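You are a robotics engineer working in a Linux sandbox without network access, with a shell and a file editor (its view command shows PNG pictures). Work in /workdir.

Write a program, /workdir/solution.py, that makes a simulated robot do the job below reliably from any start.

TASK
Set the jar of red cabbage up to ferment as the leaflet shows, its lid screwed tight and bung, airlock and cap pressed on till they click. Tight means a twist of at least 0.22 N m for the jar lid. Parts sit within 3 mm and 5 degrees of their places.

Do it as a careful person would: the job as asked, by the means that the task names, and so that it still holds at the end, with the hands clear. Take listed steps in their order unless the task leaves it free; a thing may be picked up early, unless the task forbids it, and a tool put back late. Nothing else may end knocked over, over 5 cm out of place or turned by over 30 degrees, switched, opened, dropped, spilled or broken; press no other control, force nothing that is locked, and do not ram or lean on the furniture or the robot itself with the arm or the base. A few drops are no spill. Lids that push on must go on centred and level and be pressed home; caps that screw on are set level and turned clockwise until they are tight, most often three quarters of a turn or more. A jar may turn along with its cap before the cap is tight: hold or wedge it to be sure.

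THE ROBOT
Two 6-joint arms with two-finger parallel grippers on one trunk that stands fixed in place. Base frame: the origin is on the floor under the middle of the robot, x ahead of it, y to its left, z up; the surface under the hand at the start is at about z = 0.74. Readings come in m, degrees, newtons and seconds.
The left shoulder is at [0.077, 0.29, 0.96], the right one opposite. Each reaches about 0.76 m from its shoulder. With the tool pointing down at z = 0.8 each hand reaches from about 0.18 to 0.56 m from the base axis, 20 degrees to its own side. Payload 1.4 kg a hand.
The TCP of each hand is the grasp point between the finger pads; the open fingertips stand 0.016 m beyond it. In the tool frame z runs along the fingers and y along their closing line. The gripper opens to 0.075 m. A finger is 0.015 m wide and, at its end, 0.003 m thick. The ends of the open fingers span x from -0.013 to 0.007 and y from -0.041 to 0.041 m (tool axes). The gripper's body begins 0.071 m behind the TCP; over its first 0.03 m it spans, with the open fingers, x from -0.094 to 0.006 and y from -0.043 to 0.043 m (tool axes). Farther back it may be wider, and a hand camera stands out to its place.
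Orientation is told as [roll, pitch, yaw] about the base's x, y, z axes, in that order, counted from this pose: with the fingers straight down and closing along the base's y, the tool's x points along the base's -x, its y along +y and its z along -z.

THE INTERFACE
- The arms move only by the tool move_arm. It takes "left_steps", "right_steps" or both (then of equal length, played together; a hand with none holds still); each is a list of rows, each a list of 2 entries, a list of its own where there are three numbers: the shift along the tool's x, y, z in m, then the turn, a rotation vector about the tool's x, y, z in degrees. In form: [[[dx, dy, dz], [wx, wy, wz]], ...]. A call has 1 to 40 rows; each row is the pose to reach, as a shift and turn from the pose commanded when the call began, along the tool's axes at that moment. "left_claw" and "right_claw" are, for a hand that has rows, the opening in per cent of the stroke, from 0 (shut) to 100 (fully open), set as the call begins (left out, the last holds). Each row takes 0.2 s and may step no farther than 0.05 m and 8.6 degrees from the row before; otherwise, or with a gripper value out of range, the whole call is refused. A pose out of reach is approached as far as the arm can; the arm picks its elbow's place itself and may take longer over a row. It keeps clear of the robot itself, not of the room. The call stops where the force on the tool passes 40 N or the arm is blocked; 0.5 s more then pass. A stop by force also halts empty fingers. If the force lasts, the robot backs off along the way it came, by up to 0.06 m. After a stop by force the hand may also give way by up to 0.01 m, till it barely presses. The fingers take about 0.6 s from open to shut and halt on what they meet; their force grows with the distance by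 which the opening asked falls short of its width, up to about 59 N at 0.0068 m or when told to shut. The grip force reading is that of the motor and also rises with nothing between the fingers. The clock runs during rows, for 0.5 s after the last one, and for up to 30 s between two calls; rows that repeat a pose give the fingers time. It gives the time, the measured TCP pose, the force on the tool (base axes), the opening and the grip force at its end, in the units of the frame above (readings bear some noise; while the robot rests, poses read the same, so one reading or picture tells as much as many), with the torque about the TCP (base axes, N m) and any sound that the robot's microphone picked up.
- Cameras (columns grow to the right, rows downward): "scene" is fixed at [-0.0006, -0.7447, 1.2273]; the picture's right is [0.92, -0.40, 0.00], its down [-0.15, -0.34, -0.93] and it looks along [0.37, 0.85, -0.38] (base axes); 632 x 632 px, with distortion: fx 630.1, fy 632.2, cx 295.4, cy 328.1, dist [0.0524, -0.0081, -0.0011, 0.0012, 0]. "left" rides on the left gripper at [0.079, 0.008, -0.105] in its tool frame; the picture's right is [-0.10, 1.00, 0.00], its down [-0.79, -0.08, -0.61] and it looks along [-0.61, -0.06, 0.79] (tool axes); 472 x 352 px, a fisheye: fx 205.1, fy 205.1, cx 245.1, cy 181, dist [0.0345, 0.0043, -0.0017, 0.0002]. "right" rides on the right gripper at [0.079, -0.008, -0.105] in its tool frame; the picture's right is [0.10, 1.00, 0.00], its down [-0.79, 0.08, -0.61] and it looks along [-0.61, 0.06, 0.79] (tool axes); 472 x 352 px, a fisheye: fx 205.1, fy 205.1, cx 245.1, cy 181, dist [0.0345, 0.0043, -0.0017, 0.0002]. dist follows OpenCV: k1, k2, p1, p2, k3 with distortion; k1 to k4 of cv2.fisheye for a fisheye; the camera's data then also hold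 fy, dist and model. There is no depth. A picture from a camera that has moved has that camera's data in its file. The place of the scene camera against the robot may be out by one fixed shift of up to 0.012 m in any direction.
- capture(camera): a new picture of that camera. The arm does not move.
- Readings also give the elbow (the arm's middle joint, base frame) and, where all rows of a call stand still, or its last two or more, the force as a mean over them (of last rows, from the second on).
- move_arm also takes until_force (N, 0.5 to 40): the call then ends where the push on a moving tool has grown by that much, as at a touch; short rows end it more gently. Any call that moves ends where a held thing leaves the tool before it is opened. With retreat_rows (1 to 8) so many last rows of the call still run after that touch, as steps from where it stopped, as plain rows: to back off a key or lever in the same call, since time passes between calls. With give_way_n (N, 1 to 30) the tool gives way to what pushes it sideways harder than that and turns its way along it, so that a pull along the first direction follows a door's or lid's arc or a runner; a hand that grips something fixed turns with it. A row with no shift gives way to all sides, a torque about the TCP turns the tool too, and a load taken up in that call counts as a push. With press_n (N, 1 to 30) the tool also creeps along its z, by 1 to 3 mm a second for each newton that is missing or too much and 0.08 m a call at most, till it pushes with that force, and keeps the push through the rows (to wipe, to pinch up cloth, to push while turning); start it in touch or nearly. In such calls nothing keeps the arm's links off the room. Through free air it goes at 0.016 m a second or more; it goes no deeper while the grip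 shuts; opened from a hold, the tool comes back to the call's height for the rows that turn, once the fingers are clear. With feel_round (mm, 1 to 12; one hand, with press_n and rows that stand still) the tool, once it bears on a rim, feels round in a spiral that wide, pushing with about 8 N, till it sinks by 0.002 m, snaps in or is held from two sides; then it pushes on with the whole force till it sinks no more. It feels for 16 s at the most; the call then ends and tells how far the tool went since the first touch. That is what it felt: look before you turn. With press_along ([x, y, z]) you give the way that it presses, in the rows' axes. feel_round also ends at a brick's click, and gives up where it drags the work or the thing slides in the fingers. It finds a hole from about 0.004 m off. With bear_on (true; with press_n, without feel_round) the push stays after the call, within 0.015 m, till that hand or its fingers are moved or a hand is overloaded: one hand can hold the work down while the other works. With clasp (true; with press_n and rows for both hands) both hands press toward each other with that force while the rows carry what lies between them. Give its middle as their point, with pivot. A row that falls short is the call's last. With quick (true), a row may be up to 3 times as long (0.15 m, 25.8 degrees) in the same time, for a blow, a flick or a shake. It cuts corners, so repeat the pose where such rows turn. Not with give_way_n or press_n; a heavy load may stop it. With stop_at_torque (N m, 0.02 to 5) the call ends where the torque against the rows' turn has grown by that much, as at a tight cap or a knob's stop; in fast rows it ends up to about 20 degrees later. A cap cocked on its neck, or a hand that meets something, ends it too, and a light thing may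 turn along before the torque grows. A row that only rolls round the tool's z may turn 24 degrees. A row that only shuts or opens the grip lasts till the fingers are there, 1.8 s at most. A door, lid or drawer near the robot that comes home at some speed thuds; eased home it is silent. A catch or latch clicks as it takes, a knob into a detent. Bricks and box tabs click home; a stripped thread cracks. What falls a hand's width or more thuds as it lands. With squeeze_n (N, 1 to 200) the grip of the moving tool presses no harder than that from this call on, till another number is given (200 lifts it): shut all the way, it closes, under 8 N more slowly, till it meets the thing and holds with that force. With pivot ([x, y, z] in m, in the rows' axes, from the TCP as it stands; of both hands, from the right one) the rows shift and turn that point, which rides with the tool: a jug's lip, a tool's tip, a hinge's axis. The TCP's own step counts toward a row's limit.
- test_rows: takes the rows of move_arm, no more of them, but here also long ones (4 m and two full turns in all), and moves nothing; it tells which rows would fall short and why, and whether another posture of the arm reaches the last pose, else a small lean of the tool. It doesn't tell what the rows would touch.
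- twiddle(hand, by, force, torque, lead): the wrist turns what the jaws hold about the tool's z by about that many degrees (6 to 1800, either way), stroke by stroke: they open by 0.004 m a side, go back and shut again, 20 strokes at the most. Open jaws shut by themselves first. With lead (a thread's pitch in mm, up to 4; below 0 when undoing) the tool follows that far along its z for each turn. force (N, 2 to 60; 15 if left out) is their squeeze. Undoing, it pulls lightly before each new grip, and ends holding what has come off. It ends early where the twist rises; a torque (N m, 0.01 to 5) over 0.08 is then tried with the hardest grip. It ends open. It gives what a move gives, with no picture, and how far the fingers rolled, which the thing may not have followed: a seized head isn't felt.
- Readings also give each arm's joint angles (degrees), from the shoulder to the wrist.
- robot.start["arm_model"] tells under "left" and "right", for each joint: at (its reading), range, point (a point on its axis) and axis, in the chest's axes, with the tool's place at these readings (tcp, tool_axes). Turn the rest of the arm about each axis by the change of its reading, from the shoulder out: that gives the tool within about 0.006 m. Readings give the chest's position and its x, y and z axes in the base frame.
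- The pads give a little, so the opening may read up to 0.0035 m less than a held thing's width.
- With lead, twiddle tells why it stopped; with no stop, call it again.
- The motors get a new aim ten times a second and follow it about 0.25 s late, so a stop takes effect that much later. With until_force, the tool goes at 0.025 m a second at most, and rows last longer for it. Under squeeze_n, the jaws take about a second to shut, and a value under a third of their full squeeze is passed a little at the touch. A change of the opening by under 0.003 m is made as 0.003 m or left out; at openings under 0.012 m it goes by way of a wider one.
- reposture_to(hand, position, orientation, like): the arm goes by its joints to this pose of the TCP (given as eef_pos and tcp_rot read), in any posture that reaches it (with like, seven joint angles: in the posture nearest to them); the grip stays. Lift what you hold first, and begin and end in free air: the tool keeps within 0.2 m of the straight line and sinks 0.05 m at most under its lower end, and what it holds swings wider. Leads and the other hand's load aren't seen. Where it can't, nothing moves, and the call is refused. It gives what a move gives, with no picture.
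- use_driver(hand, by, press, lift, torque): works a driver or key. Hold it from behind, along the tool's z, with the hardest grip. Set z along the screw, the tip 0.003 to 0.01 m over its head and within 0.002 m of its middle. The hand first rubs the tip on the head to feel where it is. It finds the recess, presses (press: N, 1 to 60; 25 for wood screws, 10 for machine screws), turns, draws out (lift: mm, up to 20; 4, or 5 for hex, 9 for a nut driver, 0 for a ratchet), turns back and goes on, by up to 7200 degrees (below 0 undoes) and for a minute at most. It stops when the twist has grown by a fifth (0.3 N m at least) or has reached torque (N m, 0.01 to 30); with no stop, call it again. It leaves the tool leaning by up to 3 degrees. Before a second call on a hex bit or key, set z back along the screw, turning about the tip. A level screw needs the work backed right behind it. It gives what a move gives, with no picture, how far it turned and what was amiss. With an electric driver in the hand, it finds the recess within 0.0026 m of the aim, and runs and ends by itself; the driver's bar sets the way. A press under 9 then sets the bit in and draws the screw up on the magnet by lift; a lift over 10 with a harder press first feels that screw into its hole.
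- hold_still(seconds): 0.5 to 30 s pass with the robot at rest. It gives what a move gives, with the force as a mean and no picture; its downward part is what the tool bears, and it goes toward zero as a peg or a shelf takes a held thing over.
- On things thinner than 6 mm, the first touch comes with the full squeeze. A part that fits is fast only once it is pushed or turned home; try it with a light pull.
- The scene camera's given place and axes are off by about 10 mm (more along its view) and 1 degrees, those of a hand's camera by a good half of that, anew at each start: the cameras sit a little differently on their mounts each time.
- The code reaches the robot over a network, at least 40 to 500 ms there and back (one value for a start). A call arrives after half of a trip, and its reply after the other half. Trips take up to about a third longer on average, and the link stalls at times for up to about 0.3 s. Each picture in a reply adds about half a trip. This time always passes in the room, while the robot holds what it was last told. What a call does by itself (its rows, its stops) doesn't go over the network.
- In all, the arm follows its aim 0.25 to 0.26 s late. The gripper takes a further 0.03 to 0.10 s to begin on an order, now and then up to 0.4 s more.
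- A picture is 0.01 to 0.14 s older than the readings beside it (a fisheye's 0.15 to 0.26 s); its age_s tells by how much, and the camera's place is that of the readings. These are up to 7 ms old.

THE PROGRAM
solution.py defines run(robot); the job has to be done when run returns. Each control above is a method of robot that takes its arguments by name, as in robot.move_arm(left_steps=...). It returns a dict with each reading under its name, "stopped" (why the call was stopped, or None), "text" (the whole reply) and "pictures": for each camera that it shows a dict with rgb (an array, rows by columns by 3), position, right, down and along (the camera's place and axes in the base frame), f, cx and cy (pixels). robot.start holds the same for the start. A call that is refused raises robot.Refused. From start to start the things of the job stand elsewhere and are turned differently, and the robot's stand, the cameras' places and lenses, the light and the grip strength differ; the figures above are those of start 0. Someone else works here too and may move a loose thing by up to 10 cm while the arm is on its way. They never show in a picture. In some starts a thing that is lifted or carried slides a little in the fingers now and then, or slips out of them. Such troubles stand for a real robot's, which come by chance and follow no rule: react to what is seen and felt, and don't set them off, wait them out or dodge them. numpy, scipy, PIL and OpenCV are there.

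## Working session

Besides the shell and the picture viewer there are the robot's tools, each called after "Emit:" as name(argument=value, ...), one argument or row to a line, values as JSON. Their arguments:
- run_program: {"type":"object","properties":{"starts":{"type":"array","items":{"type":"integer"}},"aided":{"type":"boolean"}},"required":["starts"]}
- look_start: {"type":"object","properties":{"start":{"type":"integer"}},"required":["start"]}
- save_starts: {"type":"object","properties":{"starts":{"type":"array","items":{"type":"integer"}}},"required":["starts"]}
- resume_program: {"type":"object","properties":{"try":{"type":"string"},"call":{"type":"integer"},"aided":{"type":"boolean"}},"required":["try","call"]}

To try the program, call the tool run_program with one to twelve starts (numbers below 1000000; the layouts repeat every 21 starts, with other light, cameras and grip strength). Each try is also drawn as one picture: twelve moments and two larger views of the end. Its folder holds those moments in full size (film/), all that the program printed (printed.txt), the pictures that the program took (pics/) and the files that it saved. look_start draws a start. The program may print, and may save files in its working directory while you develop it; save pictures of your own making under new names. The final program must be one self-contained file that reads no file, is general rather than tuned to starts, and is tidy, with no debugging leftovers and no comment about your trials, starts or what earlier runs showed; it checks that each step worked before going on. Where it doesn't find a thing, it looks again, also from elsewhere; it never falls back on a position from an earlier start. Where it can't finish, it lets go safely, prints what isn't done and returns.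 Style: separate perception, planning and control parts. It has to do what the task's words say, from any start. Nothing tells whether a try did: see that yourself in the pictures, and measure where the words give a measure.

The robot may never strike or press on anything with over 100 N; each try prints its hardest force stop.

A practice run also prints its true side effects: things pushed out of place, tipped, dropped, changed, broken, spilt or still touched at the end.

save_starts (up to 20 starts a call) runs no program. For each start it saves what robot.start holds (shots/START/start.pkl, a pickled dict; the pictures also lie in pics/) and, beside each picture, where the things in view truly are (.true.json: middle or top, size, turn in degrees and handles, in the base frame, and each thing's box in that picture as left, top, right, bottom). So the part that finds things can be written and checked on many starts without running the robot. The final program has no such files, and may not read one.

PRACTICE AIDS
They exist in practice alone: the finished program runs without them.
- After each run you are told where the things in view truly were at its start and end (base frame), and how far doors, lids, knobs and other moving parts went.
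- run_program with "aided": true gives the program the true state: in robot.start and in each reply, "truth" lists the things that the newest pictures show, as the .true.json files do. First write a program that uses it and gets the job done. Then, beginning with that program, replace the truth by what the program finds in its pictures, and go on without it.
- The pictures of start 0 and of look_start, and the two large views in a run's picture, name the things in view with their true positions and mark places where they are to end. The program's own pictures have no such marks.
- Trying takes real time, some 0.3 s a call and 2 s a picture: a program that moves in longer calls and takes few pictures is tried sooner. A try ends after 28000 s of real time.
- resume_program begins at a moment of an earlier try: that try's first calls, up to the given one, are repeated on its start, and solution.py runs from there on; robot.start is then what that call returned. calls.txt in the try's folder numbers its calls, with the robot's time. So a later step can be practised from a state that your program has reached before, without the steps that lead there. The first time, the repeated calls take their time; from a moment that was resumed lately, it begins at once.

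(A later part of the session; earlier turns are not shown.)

```bash
cd /workdir && wc -l src/* && cat src/00_head* src/10_geometry*
```

```text
    17 src/00_head.py
   227 src/10_geometry.py
   344 src/20_vision.py
   321 src/25_world.py
   146 src/28_survey.py
   409 src/30_planning.py
   192 src/40_control.py
   577 src/50_task.py
  2233 total
"""Set a jar of red cabbage up to ferment, as its leaflet shows.

Order: pressing grid, two weights, lid (screwed tight), bung, airlock, float, cap.

The file has five parts: geometry, perception, planning, control and the task.
Lengths are in metres and angles in radians unless a name says otherwise.
"""
from collections import namedtuple
from contextlib import suppress
from functools import partial
from itertools import chain, product

import cv2
import numpy as np
from scipy.sparse.csgraph import dijkstra
from scipy.spatial.transform import Rotation

# =============================================================================
# Geometry: poses, the arms and the things of the job
# =============================================================================

MM = 0.001
DEG = np.pi / 180
UP = np.array([0.0, 0.0, 1.0])
TABLE_Z = 0.74

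SIDES = ("left", "right")
MIRROR = {"left": 1, "right": -1}
ARM_BASE = {"left": np.array([0.06, 0.3, 0.96]), "right": np.array([0.06, -0.3, 0.96])}
JOINT_LOW = np.array([-148, -88, 2, -88, -88, -118]) * DEG
JOINT_HIGH = np.array([148, 118, 175, 88, 88, 118]) * DEG
STRAIGHT_ELBOW = 26 * DEG
SHOULDER_OFFSET = 0.02
UPPER_ARM = 0.264
FOREARM = np.array([0.245, 0.0, 0.06])
WRIST_DROP = 0.074
WRIST_TO_TCP = np.array([-0.044, 0.0, -0.1664])
LINK_WEIGHTS = 9.8 * np.array([1.4, 1.0, 0.45, 1.1])
FINGERS_DOWN = np.diag([-1.0, 1.0, -1.0])
STROKE = 0.075
PARKED = {side: np.array([50 * MIRROR[side], -5, 90, 80, 0, 0]) * DEG for side in SIDES}

# Each round thing as it shows in a picture: a stack of cylinders (radius, bottom, top) over its origin.
SHAPES = {
    "jar": [(0.0565, 0.002, 0.011)],
    "cabbage": [(0.052, 0.011, 0.100)],
    "grid": [(0.040, 0.004, 0.0045), (0.0055, 0.0045, 0.043), (0.003, 0.043, 0.046)],
    "weight": [(0.0265, 0.0005, 0.016)],
    "lid": [(0.0518, 0.0, 0.0142), (0.023, 0.0142, 0.033)],
    "bung": [(0.009, 0.0, 0.014), (0.014, 0.014, 0.030)],
    "airlock": [(0.004, 0.0, 0.025), (0.017, 0.025, 0.0805)],
    "float": [(0.011, 0.0, 0.036)],
    "sunk float": [(0.011, 0.0, 0.036)],
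    "cap": [(0.0207, 0.0, 0.016)],
    "stand": [(0.037, 0.0, 0.024)],
}


def axis_rotation(axis, angle):
    """Rotation about a coordinate axis. Like most helpers here it also takes arrays of its values."""
    i, j = (axis + 1) % 3, (axis + 2) % 3
    R = np.zeros(np.shape(angle) + (3, 3))
    R[..., axis, axis] = 1
    R[..., i, i] = R[..., j, j] = np.cos(angle)
    R[..., j, i], R[..., i, j] = np.sin(angle), -np.sin(angle)
    return R


rot_x, rot_y, rot_z = (partial(axis_rotation, axis) for axis in range(3))


def rot(vector):
    return cv2.Rodrigues(np.asarray(vector, float))[0]


def rot_vector(R):
    return Rotation.from_matrix(R).as_rotvec()


def skew(v):
    return np.array([[0, -v[2], v[1]], [v[2], 0, -v[0]], [-v[1], v[0], 0]])


def length(v):
    return np.linalg.norm(v, axis=-1)


def unit(v):
    return v / (length(v)[..., None] + 1e-12)


def heading_of(v):
    return np.arctan2(v[..., 1], v[..., 0])


def angle_between(a, b):
    return np.arccos(np.clip((unit(a) * unit(b)).sum(-1), -1, 1))


def swing(a, b):
    """The smallest rotation that takes direction a to direction b."""
    return rot(unit(np.cross(a, b)) * angle_between(a, b))


def pose(R=np.eye(3), p=(0, 0, 0)):
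    T = np.zeros(np.broadcast_shapes(np.shape(R)[:-2], np.shape(p)[:-1]) + (4, 4))
    T[..., :3, :3], T[..., :3, 3], T[..., 3, 3] = R, p, 1
    return T


def inverse(T):
    return pose(T[:3, :3].T, -T[:3, :3].T @ T[:3, 3])


def carry(T, points):
    return np.asarray(points) @ T[:3, :3].T + T[:3, 3]


def nudged(T, twist):
    """T shifted by twist[:3] and turned about its own origin by twist[3:], in its parent's axes."""
    return pose(rot(twist[3:]) @ T[..., :3, :3], T[..., :3, 3] + twist[:3])


def shifted(T, shift):
    return pose(T[..., :3, :3], T[..., :3, 3] + shift)


def twist_between(A, B):
    return np.r_[B[:3, 3] - A[:3, 3], rot_vector(B[:3, :3] @ A[:3, :3].T)]


def hand_rotation(heading, tilt):
    """Fingers that close horizontally and point down, leaning by tilt towards the heading."""
    return rot_z(heading) @ rot_y(-tilt) @ FINGERS_DOWN


def outward(side, T):
    """The level direction from an arm's base to a pose."""
    return unit((T[:3, 3] - ARM_BASE[side]) * [1, 1, 0])


def other_side(side):
    return SIDES[side == "left"]


def arm_chain(side, q):
    """Tool pose, and a point on and the direction of each joint's axis."""
    R0 = rot_z(q[..., 0])
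    R1 = R0 @ rot_y(q[..., 1])
    R2 = R1 @ rot_y(q[..., 2] - np.pi / 2)
    R3 = R2 @ rot_y(q[..., 3] - np.pi / 2)
    R4 = R3 @ rot_x(q[..., 4])
    R5 = R4 @ rot_z(q[..., 5])
    base = ARM_BASE[side] + np.zeros_like(R0[..., 0])
    shoulder = base + SHOULDER_OFFSET * R0[..., 0]
    elbow = shoulder + UPPER_ARM * R1[..., 2]
    wrist = elbow + R2 @ FOREARM
    hand = wrist - WRIST_DROP * R3[..., 2]
    points = np.stack([base, shoulder, elbow, wrist, hand, hand], -2)
    axes = np.stack([R0[..., 2], R0[..., 1], R0[..., 1], R0[..., 1], R3[..., 0], R4[..., 2]], -2)
    return pose(R5 @ FINGERS_DOWN, hand + R5 @ WRIST_TO_TCP), points, axes


def jacobian(side, q):
    """How the tool is shifted and turned by each joint."""
    tool, points, axes = arm_chain(side, q)
    return np.c_[np.cross(axes, tool[:3, 3] - points), axes].T


def load_torques(side, q, point, force):
    """Joint torques with which a point of the tool exerts a force."""
    return jacobian(side, q).T @ np.r_[force, np.cross(forward(side, q)[:3, :3] @ point, force)]


def forward(side, q):
    return arm_chain(side, q)[0]


def solve_joints(side, T):
    """Joint angles for a tool pose, whatever their limits; for one too far off, the elbow is straight."""
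    R = T[..., :3, :3] @ FINGERS_DOWN
    hand = T[..., :3, 3] - R @ WRIST_TO_TCP - ARM_BASE[side]
    heading = heading_of(hand)
    M = rot_z(-heading) @ R
    pitch = np.arctan2(M[..., 0, 2], M[..., 2, 2])
    x = length(hand[..., :2]) - SHOULDER_OFFSET + WRIST_DROP * np.sin(pitch)
    z = hand[..., 2] + WRIST_DROP * np.cos(pitch)
    forearm = length(FOREARM)
    cosine = np.clip((x * x + z * z - UPPER_ARM ** 2 - forearm ** 2) / (2 * UPPER_ARM * forearm), -1, 1)
    bend = np.arccos(cosine)
    shoulder = np.arctan2(x, z) - np.arctan2(forearm * np.sin(bend), UPPER_ARM + forearm * cosine)
    elbow = bend + np.arctan2(FOREARM[2], FOREARM[0])
    return np.stack([heading, shoulder, elbow, pitch + np.pi - shoulder - elbow,
                     np.arcsin(np.clip(-M[..., 1, 2], -1, 1)), np.arctan2(M[..., 1, 0], M[..., 1, 1])], -1)


def joint_room(q):
    """How far the joints are from their nearest limit; a nearly straight elbow counts as a limit."""
    return np.minimum(np.minimum(q - JOINT_LOW, JOINT_HIGH - q).min(-1), (q[..., 2] - STRAIGHT_ELBOW) / 2)


def gravity_torques(side, q):
    """Rough torque of the arm's own weight about each joint (N m)."""
    tool, points, axes = arm_chain(side, q)
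    centres = np.concatenate([(points[..., 1:4, :] + points[..., 2:5, :]) / 2,
                              points[..., 4:5, :] + 0.055 * tool[..., None, :3, 2]], -2)
    torques = np.zeros(np.shape(q))
    for j in range(1, 5):
        arm = LINK_WEIGHTS[j - 1:] @ (centres[..., j - 1:, :] - points[..., j:j + 1, :])
        torques[..., j] = arm[..., 0] * axes[..., j, 1] - arm[..., 1] * axes[..., j, 0]
    return torques


def height_of(kind):
    return SHAPES[kind][-1][2]


def radius_of(kind):
    return max(radius for radius, _, _ in SHAPES[kind])


def middle_of(kind, T):
    return T[:3, 3] + T[:3, 2] * height_of(kind) / 2


def is_upright(T):
    return T[2, 2] > 0.8


def is_lying(T):
    return abs(T[2, 2]) < 0.8


def standing(xy, z=TABLE_Z):
    return pose(p=(xy[0], xy[1], z))


def lying(kind, xy, yaw, lean=0.0):
    """A thing on its side on the table, its middle over xy, its top end towards yaw and raised by lean."""
    R = rot_z(yaw) @ rot_y(np.pi / 2 - lean)
    height = max(radius * np.cos(lean) - z * np.sin(lean) for radius, *ends in SHAPES[kind] for z in ends)
    return pose(R, np.r_[xy[:2] - R[:2, 2] * height_of(kind) / 2, TABLE_Z + height])
```

```bash
cd /workdir && cat src/50_task*
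```

```text
# =============================================================================
# The task
# =============================================================================

# Poses to survey the table from, for the left arm: bearing and distance from its base, height, twist, tilt.
SURVEY_POSES = np.array([(-35, 0.22, 1.03, -30, 0), (-25, 0.30, 1.04, 0, 10), (-10, 0.40, 1.05, 35, 25),
                         (10, 0.28, 1.03, -40, 8), (30, 0.22, 1.03, 0, 5)])
# What is added to them from one search to the next, so that each looks from elsewhere.
SURVEY_CHANGES = np.array([(0, 0, 0, 0, 0), (-8, 0.05, 0.02, 15, 5), (12, 0.08, 0.03, -20, 15),
                           (-12, 0.0, -0.03, -25, 5)])

# What each part goes onto, and heights of its bottom over the table: where it first meets that,
# where it has surely gone in, where the hand must be able to take it, and where it ends.
Fit = namedtuple("Fit", "base entry inside lowest rest")
FITS = {
    "grid": Fit("jar", 0.150, 0.140, 0.100, 0.100),
    "weight 1": Fit("grid", 0.146, 0.136, 0.134, 0.104),
    "weight 2": Fit("grid", 0.146, 0.136, 0.134, 0.120),
    "lid": Fit("jar", 0.150, 0.1465, 0.1385, 0.1385),
    "bung": Fit("lid", 0.1715, 0.1685, 0.157, 0.157),
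    "airlock": Fit("bung", 0.187, 0.181, 0.165, 0.165),
    "float": Fit("airlock", 0.245, 0.235, 0.230, 0.198),
    "cap": Fit("airlock", 0.245, 0.241, 0.232, 0.232),
}
PUSH_FITS = ("bung", "airlock", "cap")
STANDOFF = 0.022
# How much farther from the hand's camera than it looks the middle of the jar is, and that of any other base.
JAR_BIAS, BASE_BIAS = 0.9 * MM, 0.4 * MM
# Where a part is aimed, ahead of and beside that middle, one try after another till it goes in.
AIMS = MM * np.array([(0, 0), (-1.8, 0), (-0.9, 1.7), (-0.9, -1.7), (1.5, 0), (-3.3, 0), (0.8, 2), (0.8, -2)])
ATTEMPTS = 7
TUG_FORCE, HARDEST_PUSH = 3, 32
THREAD_PITCH, THREAD_TURN = 0.004, 720 * DEG
CLOSING_TORQUE, TIGHT_TORQUE = 0.12, 0.37
LID_LIFT = 0.008


def survey_joints(side, bearing, distance, height, twist, tilt):
    bearing, twist = MIRROR[side] * bearing * DEG, MIRROR[side] * twist * DEG
    place = np.r_[ARM_BASE[side][:2] + distance * np.array([np.cos(bearing), np.sin(bearing)]), height]
    return solve_joints(side, pose(hand_rotation(bearing + twist, tilt * DEG), place))


def is_gripped(kind, width):
    return 0.75 * GRIPS[kind].width - 2 * MM < width < GRIPS[kind].width + 3 * MM


class Job:
    def __init__(self, robot):
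        self.world = World()
        self.rig = Rig(robot, self.world)
        self.first = self.rig.moment_of({side: robot.start["pictures"][side] for side in SIDES})
        self.stack, self.fastened, self.lost, self.searched = ["jar"], set(), set(), set()
        self.cameras, self.searches = SIDES, 0

    # ---- looking

    def scan(self):
        """Pictures of the table from several poses of each free hand."""
        rig, moments = self.rig, []
        free = [side for side in SIDES if self.world.held_by(side) is None]
        for side in free[::-1][:len(free) - 1]:
            rig.park(side)
        for side in free:
            for values in SURVEY_POSES + SURVEY_CHANGES[self.searches % len(SURVEY_CHANGES)]:
                q = survey_joints(side, *values)
                if joint_room(q) > 0 and rig.room(side).clearance(q)[0] > 0.02:
                    rig.travel(side, q, STROKE)
                    moments.append(rig.capture(side))
            rig.park(side)
        self.searches += 1
        return moments

    def survey(self):
        rig, world = self.rig, self.world
        moments = [self.first] + self.scan()
        for side in SIDES:
            views = [moment.views[side] for moment in moments if side in moment.views]
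            world.mounts[side] = calibrate_mount(views, rig.width(side), rig.given_mounts[side])
        build_map(world, moments)
        self.locate(moments)

    def loose_things(self):
        """The things that should be standing or lying on the table."""
        taken = self.stack[1:] + [self.world.held_by(side) for side in SIDES]
        return [name for name in ("jar",) + PARTS if name not in taken]

    def inspect(self, name):
        """Pictures of a thing on the table from close by and from several sides."""
        rig, thing, moments = self.rig, self.world.things[name], []
        for heading in np.array([-70, 0, 70]) * DEG:
            if plan := plan_close_view(self.world, middle_of(thing.kind, thing.pose), heading):
                side, hand = plan
                with suppress(Trouble):
                    rig.park(other_side(side))
                    rig.go(side, hand, STROKE)
                    moments.append(rig.capture(side))
                    self.world.aim_views(moments[-1])
        return moments

    def relocate(self, name, moments):
        """Put a loose thing where the pictures show it, if they do; returns whether they did."""
        world = self.world
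        T = find_on_table(world, name, [view for moment in moments for view in moment.views.values()])
        if T is not None and name == "jar" and name in world.things:
            world.slide(self.stack, 10 * MM, (T - world.things[name].pose)[:3, 3] * [1, 1, 0])
        elif T is not None:
            world.put(name, T, spread_on_table(T, 10))
        return T is not None

    def locate(self, moments):
        """Find the loose things that are lost, or that these pictures don't show where they were thought to be."""
        for name in self.loose_things():
            toppled = name in TOPPLING and name in self.lost
            if toppled or sum(moment.shows(name) for moment in moments) < 2:
                if self.relocate(name, moments) and name in TOPPLING:
                    moments = moments + self.inspect(name)
                    self.relocate(name, moments)
        self.world.observe(moments)
        self.lost = {name for name in self.loose_things() if not any(moment.shows(name) for moment in moments)}

    def find(self, name):
        """Search the table if anything has been lost from sight; this part and the jar have to turn up."""
        needed = {name, "jar"}
        if self.lost & needed or self.lost - self.searched:
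            moments = self.scan()
            self.searched |= self.lost
            self.world.observe(moments)
            self.locate(moments)
        if self.lost & needed:
            raise Trouble(f"the {min(self.lost & needed)} can't be found")

    def seek_fallen(self, name):
        """Look on the table for a part that has been left on the jar and doesn't show there."""
        moments = self.scan()
        self.world.observe(moments)
        if self.relocate(name, moments):
            self.stack.remove(name)
            self.lost.add(name)
            self.world.set_looks(name, self.world.things[name].kind)
            raise Trouble(f"the {name} has fallen off the jar")

    def look(self, *cameras):
        """Take pictures and refine the estimates, allowing for a slide of what the hands hold."""
        world = self.world
        moment = self.rig.capture(*(cameras or self.cameras))
        for side, view in moment.views.items():
            if name := world.held_by(side):
                world.follow_slide(name, view, GRIPS[world.things[name].kind].height)
        world.observe([moment])
        self.lost.update(name for name in self.loose_things()[1:] if moment.misses(name))
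        return moment

    def sight(self, name, deviation, *cameras, share=0.45):
        """Look, and make sure that a thing is about where it was thought to be."""
        group = self.stack if name in self.stack else [name]
        self.world.slide(group, deviation)
        moment = self.look(*cameras)
        name = group[0]
        self.lost.discard(name)
        if any(moment.shows(member, share) for member in group):
            return
        doubtful = name not in self.searched and (name != "jar" or moment.misses(name))
        if doubtful or self.world.has_moved(name, moment):
            self.lost.add(name)
            raise Trouble(f"the {name} isn't where it was")

    def post_observer(self, side, name):
        """Have the other hand's camera watch a part's place from the side, if it can."""
        rig, other, fit = self.rig, other_side(side), FITS[name]
        rig.opening[other] = STROKE
        view = plan_view(rig.room(other), self.seat(name, fit.entry)[:3, 3],
                         heading_of(rig.tool(side)[:3, 1]) + np.pi / 2, 0 if name in PARTS[4:] else fit.entry)
        self.cameras = (side,)
        if view is not None:
            rig.go(other, view, STROKE)
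            self.cameras = SIDES

    # ---- picking up

    def seat(self, name, height, base=None):
        """Pose of a part at this height over the middle of what it goes onto, or of another base."""
        base = self.world.things[base or FITS[name].base]
        return standing(carry(base.pose, UP * height_of(base.kind)), TABLE_Z + height)

    def lifts(self, name):
        fit = FITS[name]
        return np.linspace(0, fit.entry + STANDOFF - fit.lowest, 3)

    def close_in(self, name, side, hand, opening):
        """Bring a hand down to its pose at a thing, by sight."""
        rig, thing = self.rig, self.world.things[name]
        hold = inverse(thing.pose) @ hand
        lift = UP * pick_lift(thing.kind, thing.pose)
        rig.park(other_side(side))
        rig.go(side, shifted(hand, lift), opening)
        self.sight(name, 4 * MM, side, share=0.7 if name in TOPPLING else 0.45)
        if joint_room(self.world.joints_for(side, thing.pose @ hold)) < -2 * DEG:
            raise Trouble(f"the {name} is harder to reach than it seemed")
        rig.line(side, shifted(thing.pose @ hold, lift / 3))
        self.sight(name, 0.0, side, share=0.3)
        self.searched.discard(name)
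        rig.settle(side, thing.pose @ hold, 1.2 * MM)

    def grasp(self, name, side, hand):
        thing = self.world.things[name]
        grip = GRIPS[thing.kind]
        self.close_in(name, side, hand, open_width(thing.kind, thing.pose))
        if not is_gripped(thing.kind, self.rig.shut(side, grip.squeeze)):
            raise Trouble(f"the fingers missed the {name}")
        self.world.grip(name, side, self.rig.q, grip.height)

    def tug(self, name):
        """Pull a thing over the table to where it can be gripped."""
        rig, world, thing = self.rig, self.world, self.world.things[name]
        plan = plan_tug(world, name)
        if plan is None:
            raise Trouble(f"the {name} is out of reach")
        side, hand, opening, twist = plan
        self.close_in(name, side, hand, opening)
        hand, force = rig.tool(side), np.zeros(3)
        if opening:
            rig.shut(side, TUG_FORCE)
        else:
            hand, force = shifted(hand, -HOOK_GAP * UP), -TUG_FORCE * UP
        path = [nudged(hand, share * twist) for share in np.r_[np.zeros(4), np.linspace(0, 1, 20)]]
        rig.lead(side, [rig.loaded_joints(side, T, FINGERTIP, force) for T in path])
        rig.open(side, opening)
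        world.put(name, path[-1] @ inverse(hand) @ thing.pose, spread_on_table(thing.pose, 10))
        rig.lead(side, rig.way_to(side, world.joints_for(side, shifted(path[-1], 0.04 * UP))))
        self.sight(name, 0.0, side)

    def take(self, name):
        """Get a part into a hand in such a way that it can be fitted."""
        for _ in range(4):
            thing = self.world.things[name]
            plan = plan_pick(self.world, name, self.seat(name, FITS[name].lowest), self.lifts(name))
            if plan is None:
                self.tug(name)
                continue
            lift = pick_lift(thing.kind, thing.pose)
            self.grasp(name, plan.side, plan.hand)
            self.withdraw(plan.side, lift)
            self.look(plan.side)
            if plan.relay is None:
                return
            self.put_down(name, plan.relay)
        raise Trouble(f"the {name} can't be gripped in a useful way")

    # ---- carrying and putting down

    def hand_for(self, name, seat):
        """Tool pose near the present one at which a held thing is on the seat."""
        now = self.rig.pose_of(name)
        return pose(swing(now[:3, 2], seat[:3, 2]) @ now[:3, :3], seat[:3, 3]) @ inverse(self.world.things[name].pose)

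    def hover(self, name, seat, lifts):
        """The easiest tool pose that has a held thing over a seat by the last of the lifts; None if there is none."""
        thing = self.world.things[name]
        hand = plan_place(self.rig.room(thing.holder, laden=False), thing.pose, seat, lifts)
        return None if hand is None else shifted(hand, UP * lifts[-1])

    def release(self, name, deviations, rest=None):
        thing = self.world.things[name]
        side = thing.holder
        self.world.let_go(name, self.rig.q, deviations, rest)
        self.rig.open(side, GRIPS[thing.kind].width + 2 * RELEASE_PLAY)

    def withdraw(self, side, height=0.04):
        self.rig.line(side, shifted(self.rig.tool(side), UP * height))

    def put_down(self, name, *wishes):
        """Put a held thing on the table: at a pose wished for, else where it was, else at any free place.

        A part that is laid on its side may tip as the fingers open, and so is looked at closely.
        """
        rig, thing = self.rig, self.world.things[name]
        side = thing.holder
        for spot in chain(wishes, [thing.resting], relay_spots(self.world, name, thing.resting)):
            if (hand := self.hover(name, spot, (0.004, 0.04))) is not None:
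                break
        else:
            raise Trouble(f"there is no place for the {name}")
        rig.go(side, hand)
        self.look(side)
        rig.line(side, self.hand_for(name, shifted(spot, 5 * MM * UP)))
        rig.line(side, self.hand_for(name, shifted(spot, -1 * MM * UP)))
        self.release(name, spread_on_table(spot, 3), spot)
        self.withdraw(side, pick_lift(thing.kind, spot))
        if name in TOPPLING and is_lying(spot):
            moments = self.inspect(name)
            self.relocate(name, moments)
            self.world.observe(moments)
        else:
            self.sight(name, 0.0, side)

    def over_seat(self, name):
        """Tool pose that has a held part over its place. If it is held too badly for that, it is put down."""
        hand = self.hover(name, self.seat(name, FITS[name].lowest), self.lifts(name))
        if hand is None:
            self.put_down(name)
            raise Trouble(f"the {name} can't be fitted as it was held")
        return hand

    def bring(self, name):
        """Carry a part over the jar, stopping short of it to see that it is still there."""
        rig, side = self.rig, self.world.things[name].holder
        hand = self.over_seat(name)
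        short = shifted(hand, 0.04 * UP - 0.07 * outward(side, hand))
        rig.go(side, short if np.isfinite(rig.room(side).strain(short)) else hand)
        self.sight("jar", 4 * MM, side)
        rig.go(side, self.over_seat(name))
        self.post_observer(side, name)
        self.sight("jar", 2 * MM)

    # ---- fitting

    def offset(self, name, base=None):
        """Where the bottom of a part is: sideways from its place, and over the table."""
        return self.rig.pose_of(name)[:3, 3] - self.seat(name, 0, base)[:3, 3]

    def aim(self, name, base, ahead=0.0, beside=0.0):
        """The shift, from the middle of a base as it looks, to a point near its true middle."""
        heading = heading_of(self.rig.tool(self.world.things[name].holder)[:3, 1]) - np.pi / 2
        return rot_z(heading) @ [ahead + (JAR_BIAS if base == "jar" else BASE_BIAS), beside, 0]

    def line_up(self, name, height, base, aim):
        """Hold a part upright at this height and off the middle of a base by aim, correcting by sight."""
        rig, thing = self.rig, self.world.things[name]
        for tolerance in np.linspace(0.7, 1.1, 5):
            goal = shifted(self.seat(name, height, base), aim)
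            rig.settle(thing.holder, self.hand_for(name, goal), point=thing.pose[:3, 3])
            self.look()
            tilt = angle_between(rig.pose_of(name)[:3, 2], UP)
            if length((self.offset(name, base) - aim)[:2]) < tolerance * MM and tilt < 1.2 * tolerance * DEG:
                break

    def is_in(self, name):
        self.look()
        return self.offset(name)[2] < (FITS[name].entry + FITS[name].inside) / 2 + 0.3 * MM

    def enter(self, name):
        """Line a held part up over its place and lower it till it has gone in."""
        rig, fit, thing = self.rig, FITS[name], self.world.things[name]
        rig.sounds = ""
        for ahead, beside in AIMS:
            aim = self.aim(name, fit.base, ahead, beside)
            self.line_up(name, fit.entry + 4.5 * MM, fit.base, aim)
            goal = shifted(self.seat(name, fit.inside - 1.5 * MM), aim)
            rig.line(thing.holder, self.hand_for(name, goal), step=3 * MM)
            if self.is_in(name):
                return
            if name in PUSH_FITS:
                rig.press(thing.holder, thing.pose[:3, 3], 3, self.offset(name)[2] - fit.inside + 1 * MM)
                if self.is_in(name):
                    return
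            self.withdraw(thing.holder, 6 * MM)
            self.world.loosen(name, IN_HAND_SPREAD, GRIPS[thing.kind].height)
        self.withdraw(thing.holder)
        self.put_down(name)
        raise Trouble(f"the {name} doesn't go in")

    def lower(self, name):
        """Take a part that has gone in as far down as the fingers have room, and centre it there.

        A weight is centred in the jar, and so draws the grid there by its stem. As its hole has some play,
        the second weight is held a little to the far side of wherever the first has come to lie.
        """
        rig, world, fit = self.rig, self.world, FITS[name]
        thing = world.things[name]
        base = "jar" if thing.kind == "weight" else fit.base
        aim = self.aim(name, base)
        if name == "weight 2":
            aim[:2] -= np.clip(0.6 * (self.offset("weight 1", base) - aim)[:2], -1 * MM, 1 * MM)
        room = rig.room(thing.holder, laden=False)
        room.opening = GRIPS[thing.kind].width + 2 * RELEASE_PLAY
        heights = np.arange(max(self.offset(name)[2], fit.rest + 2 * MM), fit.rest + 1.5 * MM, -1 * MM)
        hands = np.array([self.hand_for(name, self.seat(name, height)) for height in heights])
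        q = world.joints_for(thing.holder, hands)
        free = ((room.clearance(q) > 2 * MM) & (joint_room(q) > 0)) | (heights > fit.lowest - 1.5 * MM)
        lowest = np.cumprod(free).sum() - 1
        rig.line(thing.holder, hands[lowest], step=6 * MM)
        if thing.kind == "weight":
            world.slide(self.stack[1:], 2 * MM)
        self.line_up(name, heights[lowest], base, aim)

    def leave(self, name, height):
        """Let go of a part that stays on the jar at this height, and take the hand away."""
        world, fit = self.world, FITS[name]
        side = world.things[name].holder
        self.release(name, spread(1, 1, 1))
        world.attach(name, fit.base, height, spread(0.5, 1, 0.5))
        if name not in self.stack:
            self.stack.append(name)
        self.withdraw(side, max(0.04, fit.entry - fit.lowest))

    def press_home(self, name):
        """Press a held part down till it clicks or the arm can do no more, and let go of it."""
        rig, thing, rest = self.rig, self.world.things[name], FITS[name].rest
        force = 0.0
        try:
            rig.shut(thing.holder, 40)
            force = rig.press(thing.holder, thing.pose[:3, 3], HARDEST_PUSH, self.offset(name)[2] - rest + 5 * MM)
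        finally:
            if rig.snapped() or force >= HARDEST_PUSH:
                self.fastened.add(name)
            self.leave(name, rest if name in self.fastened else max(self.offset(name)[2], rest))

    def press_again(self, name):
        plan = plan_press(self.world, name)
        if plan is None:
            raise Trouble(f"the {name} can't be gripped again")
        self.grasp(name, plan.side, plan.hand)
        self.rig.sounds = ""
        self.press_home(name)
        self.post_observer(plan.side, name)
        if name not in self.fastened:
            raise Trouble(f"the {name} didn't click")

    # ---- the lid

    def on_knob(self, heading, tilt, rise=0.0):
        lid = self.world.things["lid"].pose
        return standing(lid[:2, 3], lid[2, 3] + rise) @ hand_on("lid", heading, tilt)

    def turn_lid(self, stroke, torques):
        """One clockwise stroke, which adds its readings to torques. Returns whether the lid is tight.

        Once the twist rises, the hand bears down on the jar so that this doesn't turn along.
        """
        rig, (side, tilt, first, last) = self.rig, stroke
        heading, twist = first, 0.0

        def rise(heading):
            return THREAD_PITCH * (heading - first) / (2 * np.pi)

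        while heading > last + 1 * DEG and twist < TIGHT_TORQUE:
            closing = twist > CLOSING_TORQUE
            sweep = min(heading - last, (15 if not closing else 3 if twist < 0.3 else 2) * DEG)
            path = [rig.loaded_joints(side, self.on_knob(a, tilt, rise(a)), GRASP_POINT, -UP * (12 if closing else 3))
                    for a in np.linspace(heading, heading - sweep, 4)]
            rig.lead(side, rig.way_to(side, path[0]) + path[1:])
            heading -= sweep
            torques.append(rig.reply[side + "_ft_torque"][2])
            twist = min(torques[-1] - np.median(torques), np.inf if closing else TIGHT_TORQUE - 0.01)
        tight = twist >= TIGHT_TORQUE
        unloaded = self.on_knob(heading + 3 * DEG * tight, tilt, rise(heading))
        rig.lead(side, rig.way_to(side, self.world.joints_for(side, unloaded)))
        rig.open(side, KNOB_OPENING)
        self.world.slide(["lid"], 0.0, UP * rise(heading))
        return tight

    def screw_lid(self):
        rig, world = self.rig, self.world
        stroke = plan_stroke(world, self.seat("lid", FITS["lid"].rest))
        if stroke is None:
            raise Trouble("no hand can turn the lid")
        side, tilt, first, last = stroke
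        rig.park(other_side(side))
        rig.go(side, self.on_knob(first, tilt, 0.03), KNOB_OPENING)
        self.sight("lid", 4 * MM, side)
        rig.line(side, self.on_knob(first, tilt, LID_LIFT))
        torques = [0.0] * 3
        for _ in range(int(1.4 * THREAD_TURN / (first - last)) + 2):
            world.loosen("lid", spread(0.1, 1.5, 0.1))
            self.sight("lid", 2 * MM, side)
            rig.settle(side, self.on_knob(first, tilt), 1.2 * MM)
            if not is_gripped("lid", rig.shut(side, GRIPS["lid"].squeeze)):
                raise Trouble("the fingers missed the lid's knob")
            if self.turn_lid(stroke, torques):
                self.fastened.add("lid")
                self.withdraw(side)
                return self.post_observer(side, "lid")
            self.withdraw(side, LID_LIFT)
            headings = np.linspace(last, first, int((first - last) / (6 * DEG)) + 2)
            rig.follow(side, world.joints_for(side, self.on_knob(headings, tilt, LID_LIFT)))
        raise Trouble("the lid doesn't get tight")

    # ---- the steps

    def check(self, name):
        """Make sure by eye that a part sits on the jar, low enough and level."""
        world, fit = self.world, FITS[name]
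        if name == "float":
            world.set_looks(name, "sunk float")
        world.slide(self.stack, 2 * MM)
        if fit.base == "grid":
            world.slide(self.stack[1:], 2 * MM)
        world.attach(name, fit.base, fit.rest, spread(0.5 if name in self.fastened else 1.5, 3, 2))
        seen = self.look().shows(name)
        high, tilt = self.offset(name)[2] - fit.rest, angle_between(world.things[name].pose[:3, 2], UP)
        if seen and (high > 3 * MM or tilt > 5 * DEG):
            self.fastened.discard(name)
            raise Trouble(f"the {name} sits {high / MM:.0f} mm high and {tilt / DEG:.0f} degrees askew")
        if not seen and name not in self.fastened:
            self.seek_fallen(name)
        world.attach(name, fit.base, fit.rest, spread(0.3 if name in self.fastened else 1.0, 0.5, 0.3))
        if name in ("weight 2", "float"):
            for hidden in ("grid", "weight 1", "weight 2", name):
                world.set_looks(hidden)

    def fit(self, name):
        """Do what is left to do for one part."""
        self.find(name)
        if name in self.stack and name not in self.fastened and not self.look().shows(name):
            self.seek_fallen(name)
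        if name not in self.stack:
            if self.world.things[name].holder is None:
                self.take(name)
            self.bring(name)
            self.enter(name)
            if name in PUSH_FITS:
                self.press_home(name)
            elif name == "lid":
                self.leave(name, FITS[name].inside)
            else:
                self.lower(name)
                self.leave(name, FITS[name].rest)
        if name == "lid" and name not in self.fastened:
            self.screw_lid()
        if name in PUSH_FITS and name not in self.fastened:
            self.press_again(name)
        self.check(name)

    def note_slip(self, name):
        """A part has left the fingers: right over its place it has probably dropped in, elsewhere it is lost."""
        if length(self.offset(name)[:2]) < 5 * MM:
            self.leave(name, FITS[name].inside)
        else:
            self.world.let_go(name, self.rig.q, spread(1, 1, 1), standing((0, 0)))
            self.lost.add(name)

    def recover(self):
        """Get both hands into free air, and note what they have lost."""
        rig, world = self.rig, self.world
        for side in SIDES:
            with suppress(Trouble):
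                rig.relax(side)
                name = world.held_by(side)
                if name and not is_gripped(world.things[name].kind, rig.width(side)):
                    self.note_slip(name)
                if world.held_by(side) is None and rig.opening[side] == 0:
                    rig.open(side, min(rig.width(side) + 0.016, STROKE))
                if rig.room(side).clearance(rig.q[side])[0] < 0.03:
                    self.withdraw(side, 0.05)

    def complete(self, name):
        self.searched = set()
        for _ in range(ATTEMPTS):
            try:
                return self.fit(name)
            except Trouble as trouble:
                print(f"Fitting the {name}: {trouble}.")
                self.recover()
        raise Trouble(f"the {name} could not be fitted")

    def finish(self):
        """Put down what the hands still hold and take them away from the work."""
        for side in SIDES * 3:
            try:
                if name := self.world.held_by(side):
                    self.put_down(name)
                self.rig.park(side)
            except Trouble:
                self.recover()


def run(robot):
    job, left = Job(robot), list(PARTS)
    try:
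        job.survey()
        while left:
            job.complete(left[0])
            left.pop(0)
    except Exception as trouble:
        print(f"Giving up ({trouble}). Not fitted: {', '.join(left)}.")
    job.finish()
```

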